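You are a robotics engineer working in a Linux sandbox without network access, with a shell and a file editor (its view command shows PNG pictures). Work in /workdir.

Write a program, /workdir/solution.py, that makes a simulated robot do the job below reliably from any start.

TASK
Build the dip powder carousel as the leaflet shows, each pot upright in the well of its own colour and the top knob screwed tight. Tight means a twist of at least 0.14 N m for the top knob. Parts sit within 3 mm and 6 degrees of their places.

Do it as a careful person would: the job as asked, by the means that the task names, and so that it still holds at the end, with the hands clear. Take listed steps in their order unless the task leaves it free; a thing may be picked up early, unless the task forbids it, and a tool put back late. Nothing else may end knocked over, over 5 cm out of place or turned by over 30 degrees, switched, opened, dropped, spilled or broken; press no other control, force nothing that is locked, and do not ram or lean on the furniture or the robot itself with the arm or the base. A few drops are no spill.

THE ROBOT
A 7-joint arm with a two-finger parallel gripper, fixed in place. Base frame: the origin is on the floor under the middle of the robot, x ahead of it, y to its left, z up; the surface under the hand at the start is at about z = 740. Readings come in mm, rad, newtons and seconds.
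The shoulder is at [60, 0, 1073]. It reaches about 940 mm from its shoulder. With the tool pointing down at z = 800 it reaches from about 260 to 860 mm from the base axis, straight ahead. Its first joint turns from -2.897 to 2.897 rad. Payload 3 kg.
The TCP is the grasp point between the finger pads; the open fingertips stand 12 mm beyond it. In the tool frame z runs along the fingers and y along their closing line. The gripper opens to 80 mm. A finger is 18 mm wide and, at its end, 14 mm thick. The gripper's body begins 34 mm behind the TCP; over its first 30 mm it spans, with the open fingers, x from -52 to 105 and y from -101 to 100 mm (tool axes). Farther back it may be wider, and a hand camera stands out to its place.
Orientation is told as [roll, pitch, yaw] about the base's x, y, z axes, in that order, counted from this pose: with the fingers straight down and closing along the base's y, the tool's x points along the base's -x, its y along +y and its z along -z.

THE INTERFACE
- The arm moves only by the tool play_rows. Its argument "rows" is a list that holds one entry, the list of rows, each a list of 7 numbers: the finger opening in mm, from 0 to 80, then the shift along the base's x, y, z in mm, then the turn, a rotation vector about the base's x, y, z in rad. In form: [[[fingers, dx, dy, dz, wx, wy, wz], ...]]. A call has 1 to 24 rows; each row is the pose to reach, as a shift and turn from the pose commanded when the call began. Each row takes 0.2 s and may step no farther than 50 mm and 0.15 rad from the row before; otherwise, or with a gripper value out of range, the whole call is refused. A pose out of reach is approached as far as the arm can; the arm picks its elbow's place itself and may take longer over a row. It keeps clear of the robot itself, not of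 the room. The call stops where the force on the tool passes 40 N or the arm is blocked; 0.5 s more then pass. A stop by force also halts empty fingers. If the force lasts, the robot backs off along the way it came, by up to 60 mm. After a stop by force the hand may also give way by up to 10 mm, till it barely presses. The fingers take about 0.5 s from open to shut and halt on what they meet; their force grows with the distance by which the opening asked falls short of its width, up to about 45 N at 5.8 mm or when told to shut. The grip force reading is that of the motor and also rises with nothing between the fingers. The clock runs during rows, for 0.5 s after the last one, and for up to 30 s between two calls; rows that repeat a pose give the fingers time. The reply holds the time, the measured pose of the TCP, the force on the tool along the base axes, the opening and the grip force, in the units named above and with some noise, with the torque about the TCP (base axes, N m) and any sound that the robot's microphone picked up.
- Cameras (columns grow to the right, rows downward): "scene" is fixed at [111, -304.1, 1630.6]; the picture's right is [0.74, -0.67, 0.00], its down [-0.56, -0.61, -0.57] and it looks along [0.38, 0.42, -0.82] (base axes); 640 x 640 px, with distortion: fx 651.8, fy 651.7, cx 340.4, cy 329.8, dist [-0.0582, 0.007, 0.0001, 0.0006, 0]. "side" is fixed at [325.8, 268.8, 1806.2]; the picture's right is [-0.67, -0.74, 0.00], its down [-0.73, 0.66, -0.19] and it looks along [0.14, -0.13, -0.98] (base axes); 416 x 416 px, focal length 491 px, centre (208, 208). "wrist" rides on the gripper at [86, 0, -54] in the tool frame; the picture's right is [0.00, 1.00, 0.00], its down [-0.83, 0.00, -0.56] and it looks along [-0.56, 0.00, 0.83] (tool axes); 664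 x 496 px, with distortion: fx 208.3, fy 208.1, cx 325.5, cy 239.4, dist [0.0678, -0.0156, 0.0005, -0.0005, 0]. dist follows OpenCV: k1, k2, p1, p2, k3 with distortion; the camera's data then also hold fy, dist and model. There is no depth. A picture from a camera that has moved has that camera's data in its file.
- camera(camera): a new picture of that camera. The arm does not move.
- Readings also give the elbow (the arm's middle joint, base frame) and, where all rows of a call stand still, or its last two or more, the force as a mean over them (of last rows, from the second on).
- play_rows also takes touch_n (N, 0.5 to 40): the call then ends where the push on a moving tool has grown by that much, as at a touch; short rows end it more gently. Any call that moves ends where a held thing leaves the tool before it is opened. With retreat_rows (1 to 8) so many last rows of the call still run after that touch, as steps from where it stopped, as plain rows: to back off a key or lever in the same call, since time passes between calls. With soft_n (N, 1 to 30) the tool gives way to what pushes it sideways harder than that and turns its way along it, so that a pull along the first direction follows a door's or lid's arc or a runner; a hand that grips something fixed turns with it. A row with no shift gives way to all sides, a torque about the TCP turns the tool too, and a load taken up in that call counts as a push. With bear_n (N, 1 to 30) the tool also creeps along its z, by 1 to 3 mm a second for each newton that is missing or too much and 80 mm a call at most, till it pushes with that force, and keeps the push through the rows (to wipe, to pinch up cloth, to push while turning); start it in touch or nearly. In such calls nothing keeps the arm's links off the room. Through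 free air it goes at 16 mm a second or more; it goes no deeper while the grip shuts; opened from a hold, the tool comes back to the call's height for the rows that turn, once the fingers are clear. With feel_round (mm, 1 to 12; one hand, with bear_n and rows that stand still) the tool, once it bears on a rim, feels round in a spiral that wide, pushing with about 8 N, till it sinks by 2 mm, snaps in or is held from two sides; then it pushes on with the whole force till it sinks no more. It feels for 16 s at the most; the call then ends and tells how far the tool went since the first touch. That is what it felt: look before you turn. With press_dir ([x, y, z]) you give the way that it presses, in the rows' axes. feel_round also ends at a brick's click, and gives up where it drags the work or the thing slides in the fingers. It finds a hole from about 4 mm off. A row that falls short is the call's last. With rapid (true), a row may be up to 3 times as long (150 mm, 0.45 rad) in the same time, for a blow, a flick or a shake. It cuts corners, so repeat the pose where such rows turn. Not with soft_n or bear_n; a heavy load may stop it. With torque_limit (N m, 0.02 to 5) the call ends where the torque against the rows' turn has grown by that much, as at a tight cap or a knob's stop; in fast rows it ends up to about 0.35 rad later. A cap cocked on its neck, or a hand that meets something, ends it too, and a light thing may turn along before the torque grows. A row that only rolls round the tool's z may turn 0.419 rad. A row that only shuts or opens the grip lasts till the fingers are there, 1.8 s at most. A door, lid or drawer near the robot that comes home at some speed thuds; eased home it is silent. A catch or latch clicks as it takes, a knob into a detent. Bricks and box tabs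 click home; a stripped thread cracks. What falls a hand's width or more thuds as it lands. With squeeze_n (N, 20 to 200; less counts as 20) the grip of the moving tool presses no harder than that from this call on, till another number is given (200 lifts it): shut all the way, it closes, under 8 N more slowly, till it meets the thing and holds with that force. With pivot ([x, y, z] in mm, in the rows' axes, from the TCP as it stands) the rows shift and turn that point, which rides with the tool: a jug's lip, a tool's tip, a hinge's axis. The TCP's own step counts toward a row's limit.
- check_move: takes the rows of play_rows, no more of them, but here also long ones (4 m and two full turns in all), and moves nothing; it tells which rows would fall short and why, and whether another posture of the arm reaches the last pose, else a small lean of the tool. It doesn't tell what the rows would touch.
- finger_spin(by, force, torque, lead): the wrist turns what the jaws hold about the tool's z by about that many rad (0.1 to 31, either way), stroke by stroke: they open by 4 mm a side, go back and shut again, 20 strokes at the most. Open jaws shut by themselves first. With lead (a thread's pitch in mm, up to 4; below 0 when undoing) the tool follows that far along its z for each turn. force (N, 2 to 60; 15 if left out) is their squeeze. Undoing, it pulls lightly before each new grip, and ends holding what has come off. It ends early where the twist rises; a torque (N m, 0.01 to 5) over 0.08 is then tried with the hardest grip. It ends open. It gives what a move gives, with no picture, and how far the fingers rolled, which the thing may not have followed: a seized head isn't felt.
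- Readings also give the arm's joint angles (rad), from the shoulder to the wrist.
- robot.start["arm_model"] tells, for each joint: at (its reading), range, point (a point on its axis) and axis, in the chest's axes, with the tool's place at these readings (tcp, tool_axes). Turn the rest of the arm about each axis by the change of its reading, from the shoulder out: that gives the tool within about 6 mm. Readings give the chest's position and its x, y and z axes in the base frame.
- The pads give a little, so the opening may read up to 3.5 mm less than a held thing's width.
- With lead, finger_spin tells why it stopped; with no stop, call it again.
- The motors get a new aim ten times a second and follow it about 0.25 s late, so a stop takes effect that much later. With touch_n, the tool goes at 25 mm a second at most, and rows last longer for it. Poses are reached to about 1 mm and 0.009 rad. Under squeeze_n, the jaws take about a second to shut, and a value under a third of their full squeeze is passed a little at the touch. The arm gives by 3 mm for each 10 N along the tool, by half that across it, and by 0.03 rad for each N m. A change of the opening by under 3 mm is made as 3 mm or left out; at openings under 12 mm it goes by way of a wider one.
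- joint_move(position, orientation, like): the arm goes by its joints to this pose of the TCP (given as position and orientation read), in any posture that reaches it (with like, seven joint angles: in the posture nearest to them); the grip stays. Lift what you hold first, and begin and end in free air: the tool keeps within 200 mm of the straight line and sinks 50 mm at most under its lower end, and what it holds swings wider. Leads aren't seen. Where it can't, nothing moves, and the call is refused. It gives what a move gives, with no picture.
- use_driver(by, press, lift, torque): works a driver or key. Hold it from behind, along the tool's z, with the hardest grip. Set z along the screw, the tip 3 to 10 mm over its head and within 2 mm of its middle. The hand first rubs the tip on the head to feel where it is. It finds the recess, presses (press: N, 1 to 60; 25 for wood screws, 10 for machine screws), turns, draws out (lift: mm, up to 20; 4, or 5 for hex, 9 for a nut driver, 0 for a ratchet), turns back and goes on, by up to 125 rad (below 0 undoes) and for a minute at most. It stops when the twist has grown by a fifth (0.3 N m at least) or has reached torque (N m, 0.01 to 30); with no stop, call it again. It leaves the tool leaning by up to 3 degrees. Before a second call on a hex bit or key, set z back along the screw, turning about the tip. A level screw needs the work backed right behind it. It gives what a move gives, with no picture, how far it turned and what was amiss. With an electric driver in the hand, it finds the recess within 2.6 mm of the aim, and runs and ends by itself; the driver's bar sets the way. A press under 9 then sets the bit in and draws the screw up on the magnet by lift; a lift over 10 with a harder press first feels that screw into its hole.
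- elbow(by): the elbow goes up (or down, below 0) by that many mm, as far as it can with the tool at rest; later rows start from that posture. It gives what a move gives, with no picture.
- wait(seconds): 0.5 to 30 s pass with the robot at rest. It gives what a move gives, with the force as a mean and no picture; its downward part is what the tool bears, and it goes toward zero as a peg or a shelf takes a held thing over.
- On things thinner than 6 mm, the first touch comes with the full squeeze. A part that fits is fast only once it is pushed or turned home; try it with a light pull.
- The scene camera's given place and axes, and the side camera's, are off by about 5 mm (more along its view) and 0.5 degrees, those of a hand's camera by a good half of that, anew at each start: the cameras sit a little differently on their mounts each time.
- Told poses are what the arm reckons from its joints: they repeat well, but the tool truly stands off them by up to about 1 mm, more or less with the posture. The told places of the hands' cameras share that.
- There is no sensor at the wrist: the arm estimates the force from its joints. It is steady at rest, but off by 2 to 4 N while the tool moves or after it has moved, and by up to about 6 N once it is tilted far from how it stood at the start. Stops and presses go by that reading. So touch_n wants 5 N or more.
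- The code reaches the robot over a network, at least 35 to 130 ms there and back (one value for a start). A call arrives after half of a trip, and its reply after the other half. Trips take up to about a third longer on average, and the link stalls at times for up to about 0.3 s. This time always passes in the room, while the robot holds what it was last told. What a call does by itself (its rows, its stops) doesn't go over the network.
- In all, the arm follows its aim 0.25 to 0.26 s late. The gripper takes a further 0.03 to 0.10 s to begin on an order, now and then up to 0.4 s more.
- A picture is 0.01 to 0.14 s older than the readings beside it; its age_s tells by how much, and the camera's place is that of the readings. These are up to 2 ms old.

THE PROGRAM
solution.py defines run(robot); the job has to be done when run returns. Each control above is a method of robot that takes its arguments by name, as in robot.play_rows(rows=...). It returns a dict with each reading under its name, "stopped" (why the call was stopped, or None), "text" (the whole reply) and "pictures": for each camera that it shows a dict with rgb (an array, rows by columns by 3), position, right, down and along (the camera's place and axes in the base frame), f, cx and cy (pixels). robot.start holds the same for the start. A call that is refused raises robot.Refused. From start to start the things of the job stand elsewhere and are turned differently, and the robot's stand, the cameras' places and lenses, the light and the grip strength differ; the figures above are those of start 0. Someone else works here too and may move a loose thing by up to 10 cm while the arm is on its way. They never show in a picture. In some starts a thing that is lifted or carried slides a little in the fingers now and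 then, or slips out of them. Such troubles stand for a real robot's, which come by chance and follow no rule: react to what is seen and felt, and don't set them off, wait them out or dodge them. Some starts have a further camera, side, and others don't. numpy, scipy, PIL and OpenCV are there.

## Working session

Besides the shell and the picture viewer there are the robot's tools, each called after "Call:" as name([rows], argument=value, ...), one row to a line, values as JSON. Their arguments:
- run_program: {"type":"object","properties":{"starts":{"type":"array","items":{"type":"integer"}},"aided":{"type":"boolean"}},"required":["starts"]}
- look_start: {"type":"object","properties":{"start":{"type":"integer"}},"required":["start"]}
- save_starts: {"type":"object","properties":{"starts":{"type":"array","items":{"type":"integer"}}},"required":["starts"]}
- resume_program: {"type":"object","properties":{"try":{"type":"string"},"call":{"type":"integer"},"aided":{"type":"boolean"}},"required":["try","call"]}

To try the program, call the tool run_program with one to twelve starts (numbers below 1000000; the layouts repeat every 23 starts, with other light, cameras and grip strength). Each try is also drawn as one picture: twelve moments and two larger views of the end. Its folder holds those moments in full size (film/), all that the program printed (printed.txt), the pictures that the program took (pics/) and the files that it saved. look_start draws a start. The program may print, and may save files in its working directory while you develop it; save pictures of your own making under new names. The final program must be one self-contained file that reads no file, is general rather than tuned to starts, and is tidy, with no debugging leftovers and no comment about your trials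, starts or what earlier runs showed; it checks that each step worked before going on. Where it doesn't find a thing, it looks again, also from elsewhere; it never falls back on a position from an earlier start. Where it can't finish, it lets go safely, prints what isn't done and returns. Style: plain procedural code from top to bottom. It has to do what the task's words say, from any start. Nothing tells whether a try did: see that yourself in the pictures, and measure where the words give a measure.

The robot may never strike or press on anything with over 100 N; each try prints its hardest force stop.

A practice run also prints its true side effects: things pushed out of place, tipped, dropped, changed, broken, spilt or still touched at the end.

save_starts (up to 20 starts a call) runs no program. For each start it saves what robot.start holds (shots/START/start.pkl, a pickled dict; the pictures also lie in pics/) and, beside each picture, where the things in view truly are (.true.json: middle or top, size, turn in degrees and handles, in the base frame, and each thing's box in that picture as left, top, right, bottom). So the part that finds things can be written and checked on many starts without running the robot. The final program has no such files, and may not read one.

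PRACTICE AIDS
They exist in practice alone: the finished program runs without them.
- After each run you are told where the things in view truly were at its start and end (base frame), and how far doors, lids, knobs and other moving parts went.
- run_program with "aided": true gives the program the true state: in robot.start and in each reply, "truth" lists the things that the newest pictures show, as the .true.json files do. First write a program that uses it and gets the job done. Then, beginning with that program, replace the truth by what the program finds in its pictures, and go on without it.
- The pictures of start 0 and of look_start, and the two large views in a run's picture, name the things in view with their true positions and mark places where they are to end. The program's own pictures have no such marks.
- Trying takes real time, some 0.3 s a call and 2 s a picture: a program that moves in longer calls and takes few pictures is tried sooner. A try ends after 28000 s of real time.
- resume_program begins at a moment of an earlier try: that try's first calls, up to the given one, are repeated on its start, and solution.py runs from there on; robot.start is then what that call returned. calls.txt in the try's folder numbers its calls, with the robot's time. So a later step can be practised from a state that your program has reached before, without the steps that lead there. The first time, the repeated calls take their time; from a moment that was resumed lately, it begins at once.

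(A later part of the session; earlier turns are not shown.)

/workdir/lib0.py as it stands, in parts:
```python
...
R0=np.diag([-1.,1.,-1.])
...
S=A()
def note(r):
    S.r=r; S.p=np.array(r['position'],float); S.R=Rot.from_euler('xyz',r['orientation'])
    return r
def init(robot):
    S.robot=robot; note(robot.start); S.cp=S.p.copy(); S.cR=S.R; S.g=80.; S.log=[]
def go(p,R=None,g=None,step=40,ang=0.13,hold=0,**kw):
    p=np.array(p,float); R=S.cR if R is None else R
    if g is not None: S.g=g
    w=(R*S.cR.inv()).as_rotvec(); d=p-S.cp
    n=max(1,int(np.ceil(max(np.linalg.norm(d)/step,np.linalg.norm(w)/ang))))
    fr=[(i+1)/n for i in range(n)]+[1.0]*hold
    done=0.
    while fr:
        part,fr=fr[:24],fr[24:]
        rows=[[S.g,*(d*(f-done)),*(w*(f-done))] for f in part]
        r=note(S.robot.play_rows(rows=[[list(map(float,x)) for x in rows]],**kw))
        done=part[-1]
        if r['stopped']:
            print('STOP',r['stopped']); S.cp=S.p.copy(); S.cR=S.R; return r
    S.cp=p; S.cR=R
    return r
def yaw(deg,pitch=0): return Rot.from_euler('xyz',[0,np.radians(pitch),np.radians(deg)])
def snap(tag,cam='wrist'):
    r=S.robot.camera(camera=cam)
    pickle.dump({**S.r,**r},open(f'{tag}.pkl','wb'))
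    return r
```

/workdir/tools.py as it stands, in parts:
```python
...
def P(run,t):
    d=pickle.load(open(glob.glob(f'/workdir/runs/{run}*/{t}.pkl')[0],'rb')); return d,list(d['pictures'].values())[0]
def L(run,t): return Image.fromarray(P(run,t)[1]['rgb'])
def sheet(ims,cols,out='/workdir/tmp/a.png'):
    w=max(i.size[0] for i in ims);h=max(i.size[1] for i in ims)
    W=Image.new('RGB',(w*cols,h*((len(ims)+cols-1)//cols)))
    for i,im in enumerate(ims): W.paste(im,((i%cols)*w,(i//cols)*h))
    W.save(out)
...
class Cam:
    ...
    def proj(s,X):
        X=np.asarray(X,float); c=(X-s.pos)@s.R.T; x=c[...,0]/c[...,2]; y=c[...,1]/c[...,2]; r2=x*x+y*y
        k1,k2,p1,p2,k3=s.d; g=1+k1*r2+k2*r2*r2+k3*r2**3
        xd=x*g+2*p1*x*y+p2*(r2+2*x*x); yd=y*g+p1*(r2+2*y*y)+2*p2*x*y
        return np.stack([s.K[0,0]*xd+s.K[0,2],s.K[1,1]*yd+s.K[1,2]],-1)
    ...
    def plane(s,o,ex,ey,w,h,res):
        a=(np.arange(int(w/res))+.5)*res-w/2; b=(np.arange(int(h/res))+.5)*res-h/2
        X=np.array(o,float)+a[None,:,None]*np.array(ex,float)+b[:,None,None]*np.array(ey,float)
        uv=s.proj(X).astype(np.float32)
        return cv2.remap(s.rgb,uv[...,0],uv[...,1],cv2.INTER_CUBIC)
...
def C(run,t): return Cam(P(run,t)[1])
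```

View /workdir/tmp/a.png

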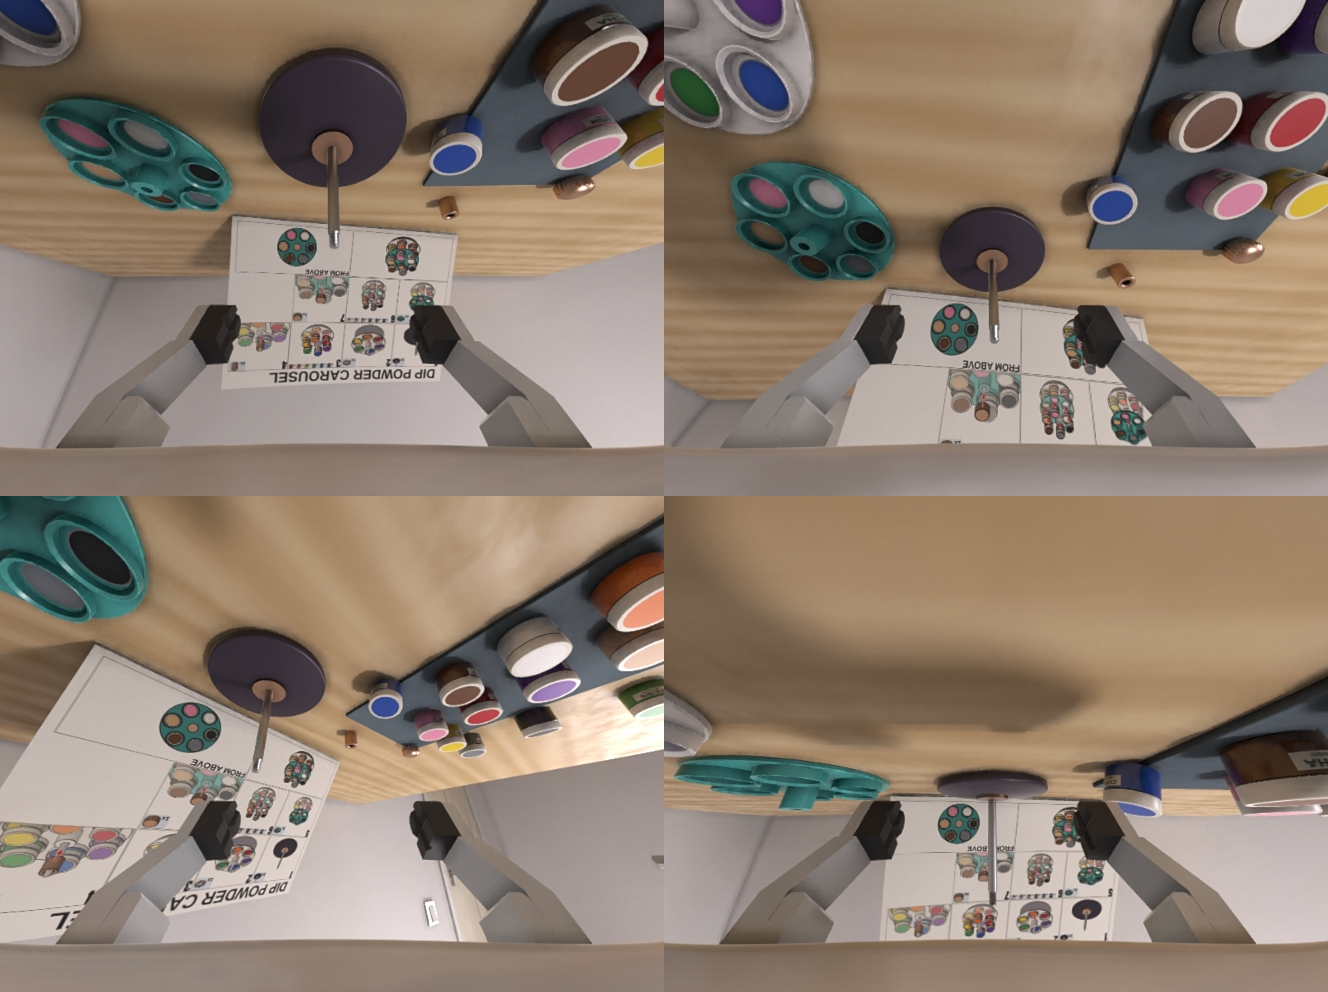

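View /workdir/tmp/b.png

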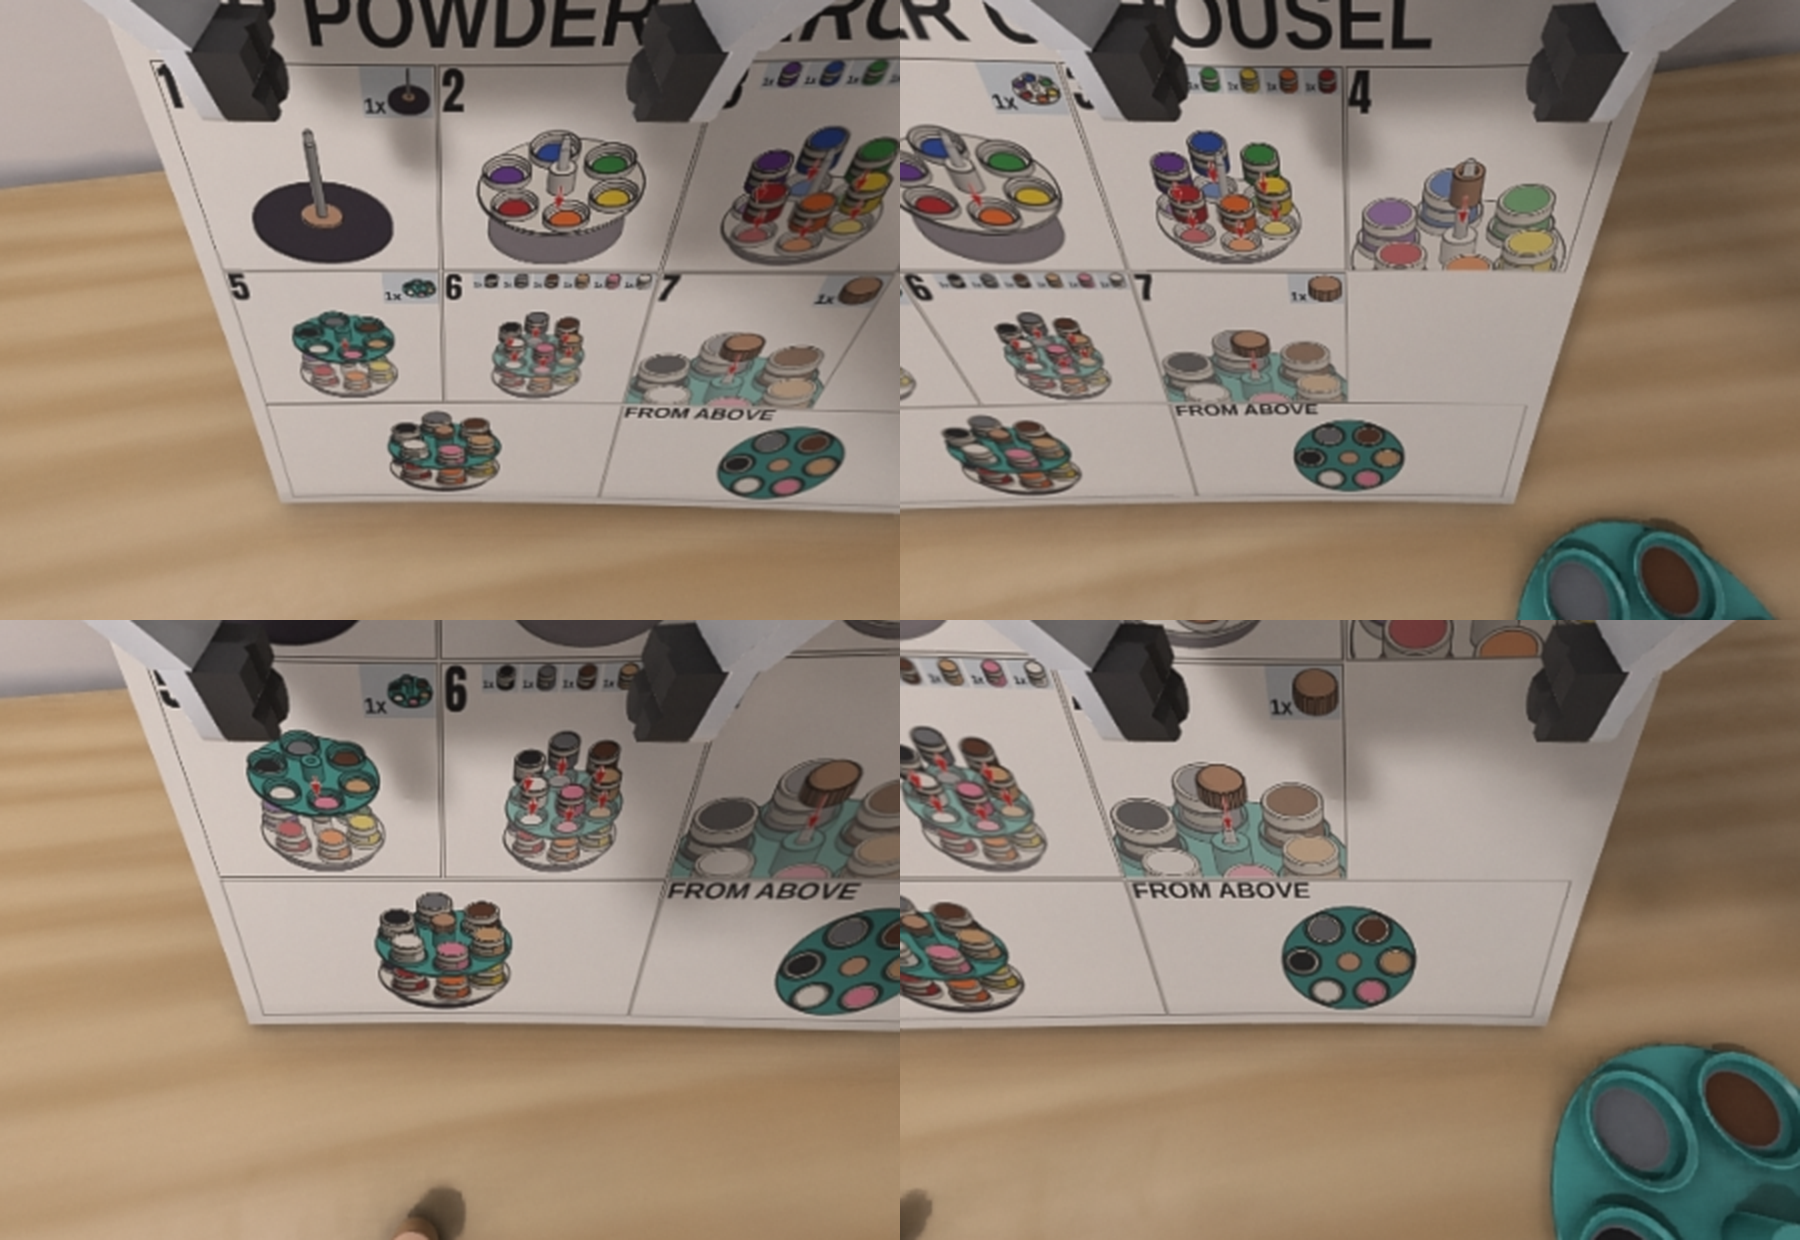

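```bash
cd /workdir; python3 -c "
from tools import *
ims=[]
for t,X in [('knob0',[598,352,755]),('knob1',[598,352,755]),('knob2',[598,352,755]),('sleeve0',[648,229,760]),('sleeve1',[648,229,760]),('white0',[398,-166,765]),('white1',[398,-166,765]),('white3',[398,-166,765]),('pot0',[326,430,765]),('pot1',[326,430,765]),('post0',[535,54,855]),('post2',[619,52,855])]:
    c=C('004',t); u,v=c.proj(X); print(t,P('004',t)[0]['position'],c.pos,round(u),round(v))
    h=50 if t[:2] not in ('wh','po') else (100 if t[:3]!='pos' else 30)
    ims.append(L('004',t).crop((int(u)-h,int(v)-h,int(u)+h,int(v)+h)).rotate(180).resize((400,400),Image.BICUBIC))
sheet(ims,4)
"
```

```text
knob0 [569.2, 344.6, 797.3] [481.1 344.5 849.5] 336 296
knob1 [630.1, 343.9, 786.8] [542.2 344.1 839.5] 341 231
knob2 [621.8, 342.1, 808.8] [570.  413.3 862. ] 303 227
sleeve0 [671.9, 219.1, 792.3] [593.3 180.7 845.4] 362 254
sleeve1 [713.2, 219.8, 801.9] [634.6 181.9 855.1] 405 178
white0 [422.0, -176.4, 802.3] [ 343.7 -213.9  855.9] 360 248
white1 [463.8, -175.4, 807.3] [ 385.4 -213.2  860.8] 406 177
white3 [383.4, -176.1, 801.8] [ 288.8 -213.7  808.8] 344 267
pot0 [349.5, 420.5, 806.9] [271.  382.5 860.5] 358 244
pot1 [350.3, 420.5, 787.6] [255.6 383.  794.4] 379 278
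post0 [481.3, 46.5, 927.0] [379.2  47.4 928.9] 334 236
post2 [494.1, 36.7, 927.0] [416.1 -28.3 936.8] 260 266
```

View /workdir/tmp/a.png

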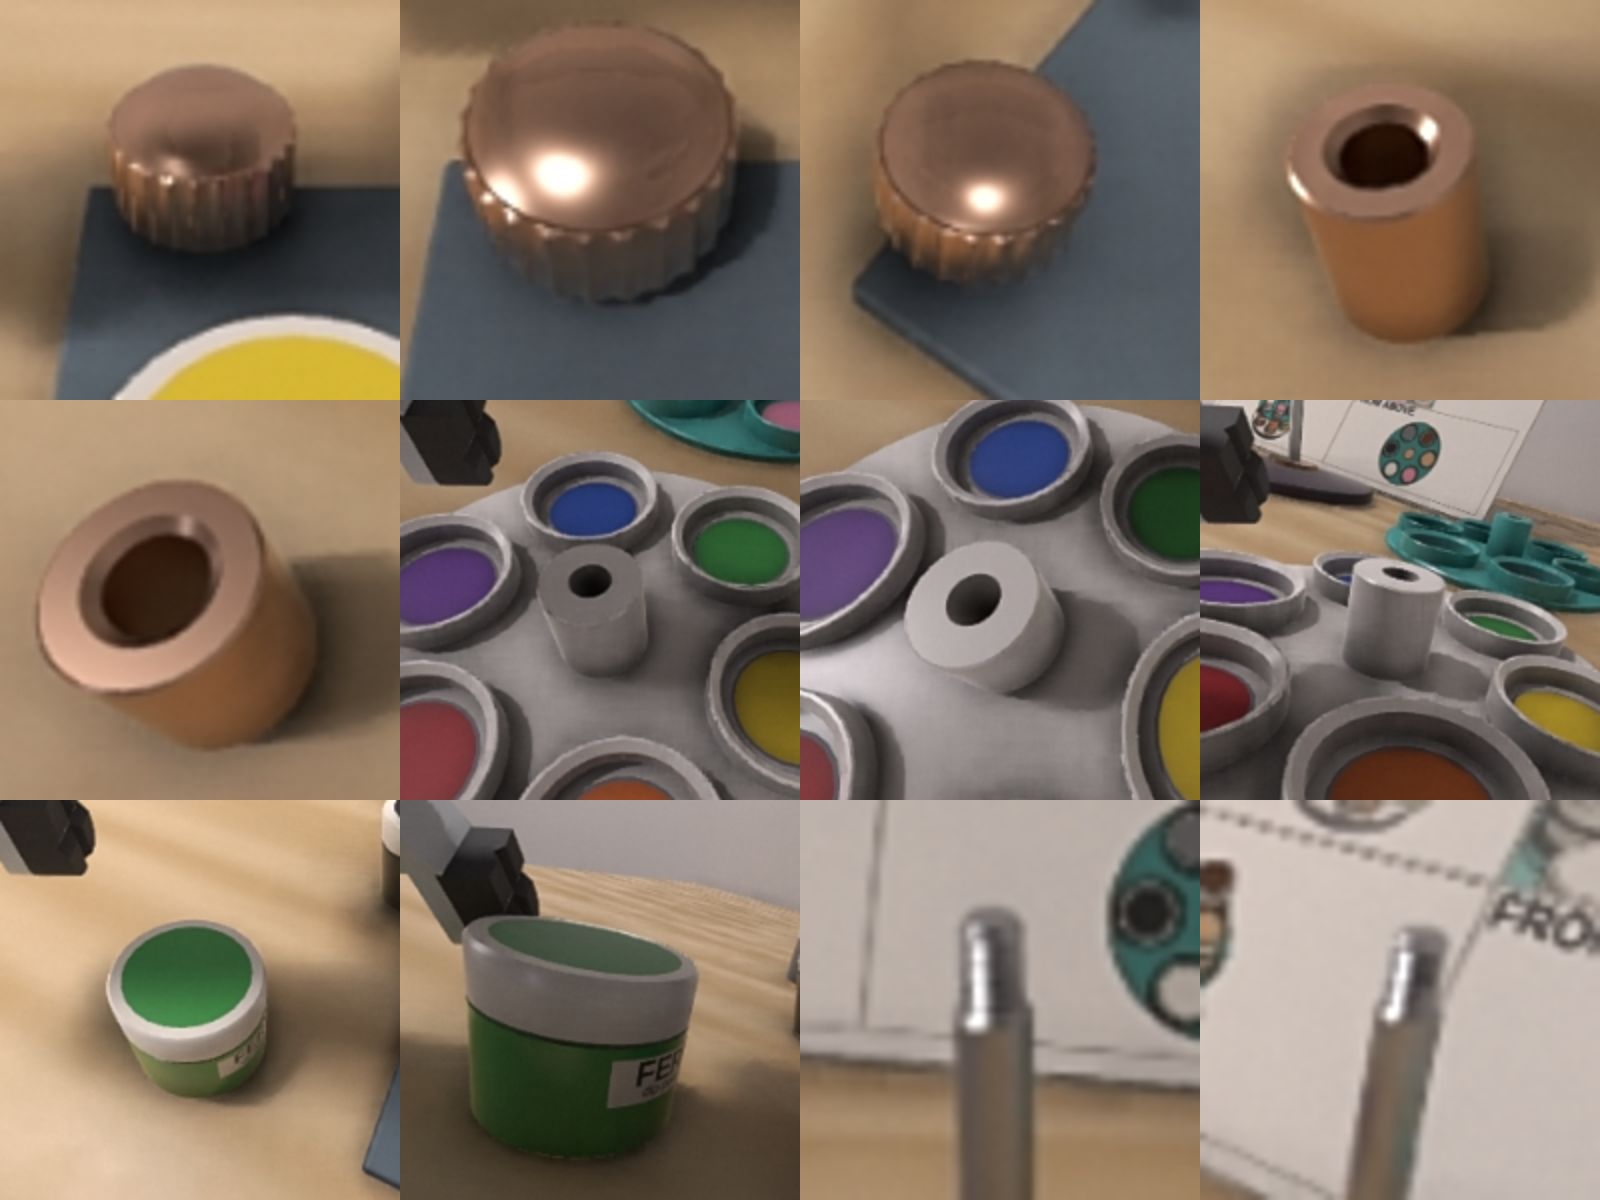

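```bash
cd /workdir; python3 - <<'E'
s=open('lib0.py').read()
s=s.replace("""    S.cp=p; S.cR=R
    return r""","""    S.cp=p; S.cR=R
    if np.linalg.norm(S.p-p)>3 or (S.R*R.inv()).magnitude()>.03:
        print('SHORT',p,S.p,r['text']); S.cp=S.p.copy(); S.cR=S.R
    return r""")
open('lib0.py','w').write(s)
E
cat lib0.py > solution.py; cat >> solution.py <<'E'
def run(robot):
    init(robot)
    c=robot.start['pictures']['scene']; print(c['position'],c['along'])
    P=c['position']+430*c['along']; P[2]=1130
    d=P+[0,0,50]-c['position']; d/=np.linalg.norm(d)
    h=np.cross(d,[0,0,1]); h/=np.linalg.norm(h); z=np.cross(d,h)
    print(P,z)
    go([P[0]+100,P[1]-150,P[2]],yaw(30))
    for tag,(x,y) in dict(a=(-np.cross(d,z),-d),b=(-d,np.cross(d,z)),c=(d,-np.cross(d,z))).items():
        R=Rot.from_matrix(np.c_[x,y,z]@R0.T)
        try:
            r=note(robot.joint_move(position=list(map(float,P)),orientation=list(map(float,R.as_euler('xyz'))))); S.cp=S.p.copy(); S.cR=S.R
            go(P,R,g=40,hold=3)
            print(tag,r['position'],r['orientation'],r['joint angles']); snap('hand_'+tag,'scene')
        except robot.Refused as e: print(tag,e)
    snap('g40')
    note(robot.joint_move(position=[500,400,950],orientation=[0,0,.7],like=robot.start['joint angles'])); S.cp=S.p.copy(); S.cR=S.R
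    for y in [0,-30,-60,-80,0,90,180,220,250]:
        r=go([500,400,950],yaw(y)); print(y,r['position'],r['orientation'],r['joint angles'],r["joints allow a turn about the tool's z of"],r['clock'],r['contact_force'])
E
```

```text
(no output)
```

Call:
run_program(starts=[1])

```text
start 1: the program ran to its end; ended at 38 s after 21 calls; force stops 0; side effects: none; picture: runs/005_start1/film.png
truly, at the start (base frame, mm): carousel foot middle [560.0, 465.0, 802.0], turned -123.0 degrees; red powder pot middle [293.0, 576.0, 763.0], turned 113.0 degrees; orange powder pot middle [268.0, 425.0, 763.0], turned -45.0 degrees; yellow powder pot middle [148.0, 627.0, 757.0], turned -146.0 degrees; green powder pot middle [177.0, 515.0, 763.0], turned -45.0 degrees; blue powder pot middle [434.0, 547.0, 763.0], turned 122.0 degrees; purple powder pot middle [267.0, 514.0, 763.0], turned -45.0 degrees; white turntable middle [531.0, 235.0, 756.0], turned -46.0 degrees; white powder pot middle [347.0, 438.0, 761.0], turned -159.0 degrees; pink powder pot middle [354.0, 602.0, 763.0], turned -45.0 degrees; beige powder pot middle [223.0, 470.0, 763.0], turned -45.0 degrees; brown powder pot middle [339.0, 529.0, 763.0], turned -81.0 degrees; grey powder pot middle [205.0, 700.0, 757.0], turned 33.0 degrees; black powder pot middle [243.0, 615.0, 763.0], turned 51.0 degrees; teal turntable middle [702.0, 322.0, 756.0], turned -45.0 degrees; spacer sleeve middle [333.0, 706.0, 760.0], turned -139.0 degrees
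truly, at the end (base frame, mm): carousel foot middle [560.0, 465.0, 802.0], turned -123.0 degrees; red powder pot middle [293.0, 576.0, 763.0], turned 113.0 degrees; orange powder pot middle [268.0, 425.0, 763.0], turned -45.0 degrees; yellow powder pot middle [148.0, 627.0, 757.0], turned -146.0 degrees; green powder pot middle [177.0, 515.0, 763.0], turned -45.0 degrees; blue powder pot middle [434.0, 547.0, 763.0], turned 122.0 degrees; purple powder pot middle [267.0, 514.0, 763.0], turned -45.0 degrees; white turntable middle [531.0, 235.0, 756.0], turned -46.0 degrees; white powder pot middle [347.0, 438.0, 761.0], turned -159.0 degrees; pink powder pot middle [354.0, 602.0, 763.0], turned -45.0 degrees; beige powder pot middle [223.0, 470.0, 763.0], turned -45.0 degrees; brown powder pot middle [339.0, 529.0, 763.0], turned -81.0 degrees; grey powder pot middle [205.0, 700.0, 757.0], turned 33.0 degrees; black powder pot middle [243.0, 615.0, 763.0], turned 51.0 degrees; teal turntable middle [702.0, 322.0, 756.0], turned -45.0 degrees; spacer sleeve middle [333.0, 706.0, 760.0], turned -139.0 degrees
[-223.5  900.4 1361.4] [ 0.6458 -0.5054 -0.5723]
[  54.194  683.078 1130.   ] [-0.36024654  0.28192722 -0.88923533]
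a [54.6, 683.5, 1130.1] [0.475, 0.003, 0.911] [1.155, 0.262, 0.382, 1.696, 0.361, 0.958, 0.429]
b [54.3, 683.6, 1130.0] [0.002, 0.478, -0.667] [2.196, 0.337, -0.813, 1.672, 0.749, 1.086, 1.798]
c [54.2, 683.1, 1130.3] [0.002, -0.475, 2.477] [0.929, 0.293, 0.642, 1.703, 0.262, 0.935, -1.08]
0 [501.2, 399.6, 949.8] [0.0, 0.003, 0.004] [0.845, 0.284, -0.113, 2.023, 0.045, 0.84, 0.702] [1.396, -4.538] 21.4 [2.6, -3.0, 2.4]
-30 [500.5, 399.1, 949.5] [-0.002, 0.003, -0.524] [0.897, 0.284, -0.169, 2.026, 0.066, 0.838, 1.215] [0.873, -5.061] 22.9 [0.9, -2.8, 2.5]
-60 [500.3, 399.4, 949.8] [-0.001, 0.004, -1.051] [0.951, 0.288, -0.225, 2.026, 0.089, 0.836, 1.726] [0.349, -5.585] 24.5 [0.4, -1.6, 0.9]
-80 [500.6, 399.1, 949.7] [-0.002, 0.003, -1.396] [0.988, 0.29, -0.264, 2.026, 0.105, 0.836, 2.061] [0.0, -5.934] 25.6 [1.7, -1.0, 0.4]
0 [500.7, 399.1, 949.4] [-0.002, 0.002, 0.003] [0.805, 0.283, -0.073, 2.025, 0.028, 0.838, 0.714] [1.396, -4.538] 28.4 [1.0, -1.8, 2.4]
90 [500.3, 399.6, 949.4] [-0.002, 0.005, 1.576] [0.658, 0.283, 0.082, 2.025, -0.037, 0.838, -0.813] [2.967, -2.967] 31.5 [1.6, -2.4, 1.7]
180 [500.8, 399.3, 949.7] [0.002, 0.004, 3.14] [0.45, 0.293, 0.298, 2.026, -0.119, 0.838, -2.325] [4.538, -1.396] 34.7 [0.7, -2.9, 2.7]
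220 [500.9, 399.3, 949.4] [0.0, 0.001, -2.438] [0.353, 0.304, 0.401, 2.026, -0.157, 0.838, -3.004] [5.236, -0.698] 36.4 [0.1, -1.8, 1.6]
250 [500.8, 399.3, 949.4] [-0.002, 0.003, -1.914] [0.321, 0.309, 0.433, 2.026, -0.168, 0.84, -3.52] [5.76, -0.175] 38.0 [1.4, -1.7, 2.6]
```

```bash
cd /workdir; python3 -c "
from tools import *
for t in ['leaf0','leaf3','knob1','knob2']: d=P('004',t)[0]; print(t,d['position'],d['orientation'],d['joint angles'],d['stopped'],[l for l in d['text'].split('\n') if 'joint' in l or 'short' in l])
from scipy.spatial.transform import Rotation as Rot
ims=[]
for t,ax in [('hand_a',0),('hand_b',1),('hand_c',0)]:
    d,p=P('005',t); c=Cam(p); M=Rot.from_euler('xyz',d['orientation']).as_matrix()@np.diag([-1.,1,-1])
    o=np.array(d['position'])-60*M[:,2]
    im=c.plane(o,M[:,ax],M[:,2],260,180,0.33).copy()
    for k in range(-120,121,20):
        u=int((k+130)/.33); cv2.line(im,(u,0),(u,im.shape[0]),(0,255,0) if k else (255,0,0),1); cv2.putText(im,str(k),(u+2,12),0,.4,(255,255,0))
    for k in range(-140,30,20):
        v=int((k+150)/.33); cv2.line(im,(0,v),(im.shape[1],v),(0,255,0) if k else (255,0,0),1); cv2.putText(im,str(k),(2,v-2),0,.4,(255,255,0))
    ims.append(Image.fromarray(im))
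ims.append(L('005','g40'))
sheet(ims,2)
"
```

```text
leaf0 [816.2, 179.5, 1019.7] [-0.002, 0.063, -0.176] [0.304, 1.098, -0.272, 0.473, 0.264, 1.646, 0.358] None []
leaf3 [735.6, -8.4, 938.1] [0.005, 0.061, -0.175] [0.206, 0.571, -0.267, 1.613, 0.182, 1.044, 0.054] None []
knob1 [630.1, 343.9, 786.8] [0.002, -0.024, 0.002] [2.852, -1.161, -2.119, 1.66, -1.171, 1.023, 1.147] None []
knob2 [621.8, 342.1, 808.8] [-0.005, -0.018, -0.939] [2.859, -1.079, -2.131, 1.695, -1.082, 1.031, 2.068] None []
```

View /workdir/tmp/a.png

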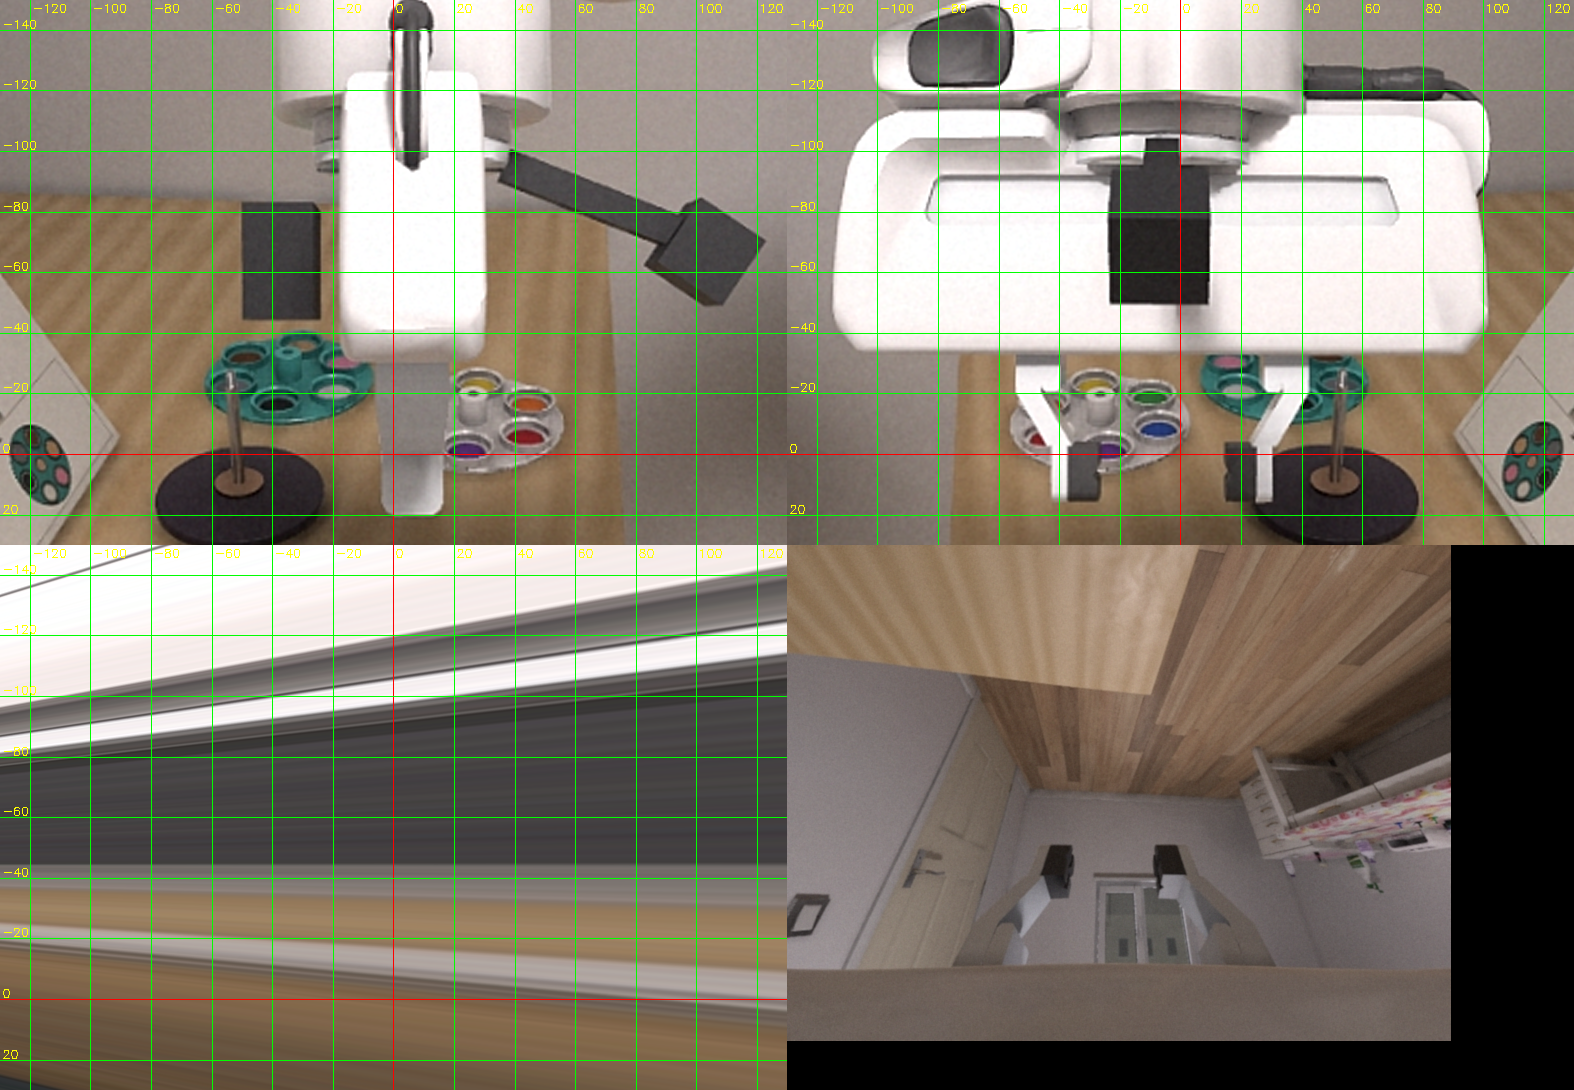

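```bash
cd /workdir; cat lib0.py > solution.py; cat >> solution.py <<'E'
def az(p): return np.degrees(np.arctan2(p[1],p[0]-60))
def run(robot):
    init(robot)
    c=robot.start['pictures']['scene']; aim=c['position']+c['along']*(740-c['position'][2])/c['along'][2]; a0=az(aim)
    T={t['name']:np.array(t['centre']) for t in robot.start['truth']['things']} if isinstance(robot.start['truth'],dict) else {t['name']:np.array(t['centre']) for t in robot.start['truth']}
    for i,a in enumerate(a0+np.array([45,15,-15,-45])):
        go([60+520*np.cos(np.radians(a)),520*np.sin(np.radians(a)),980],yaw(a,5),hold=2); snap(f'sv{i}')
    w=T['white turntable']; a=az(w)
    for i,(dy,pt,z,off) in enumerate([(-80,0,900,30),(0,0,900,0),(0,-20,830,0),(0,20,830,40),(80,0,900,30),(160,0,880,0),(0,0,800,0)]):
        y=np.radians(a+dy); go([w[0]+off*np.cos(y),w[1]+off*np.sin(y),z],yaw(a+dy,pt),hold=2); snap(f'cal{i}')
    go([w[0],w[1],920]); f=T['carousel foot']; a=az(f)
    for i,(dy,pt,z,off) in enumerate([(0,0,920,60),(0,0,900,0),(70,0,900,0)]):
        y=np.radians(a+dy); go([f[0]+off*np.cos(y),f[1]+off*np.sin(y),z],yaw(a+dy,pt),hold=2); snap(f'foot{i}')
    print(round(a0),S.r['joint angles'])
E
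```

```text
(no output)
```

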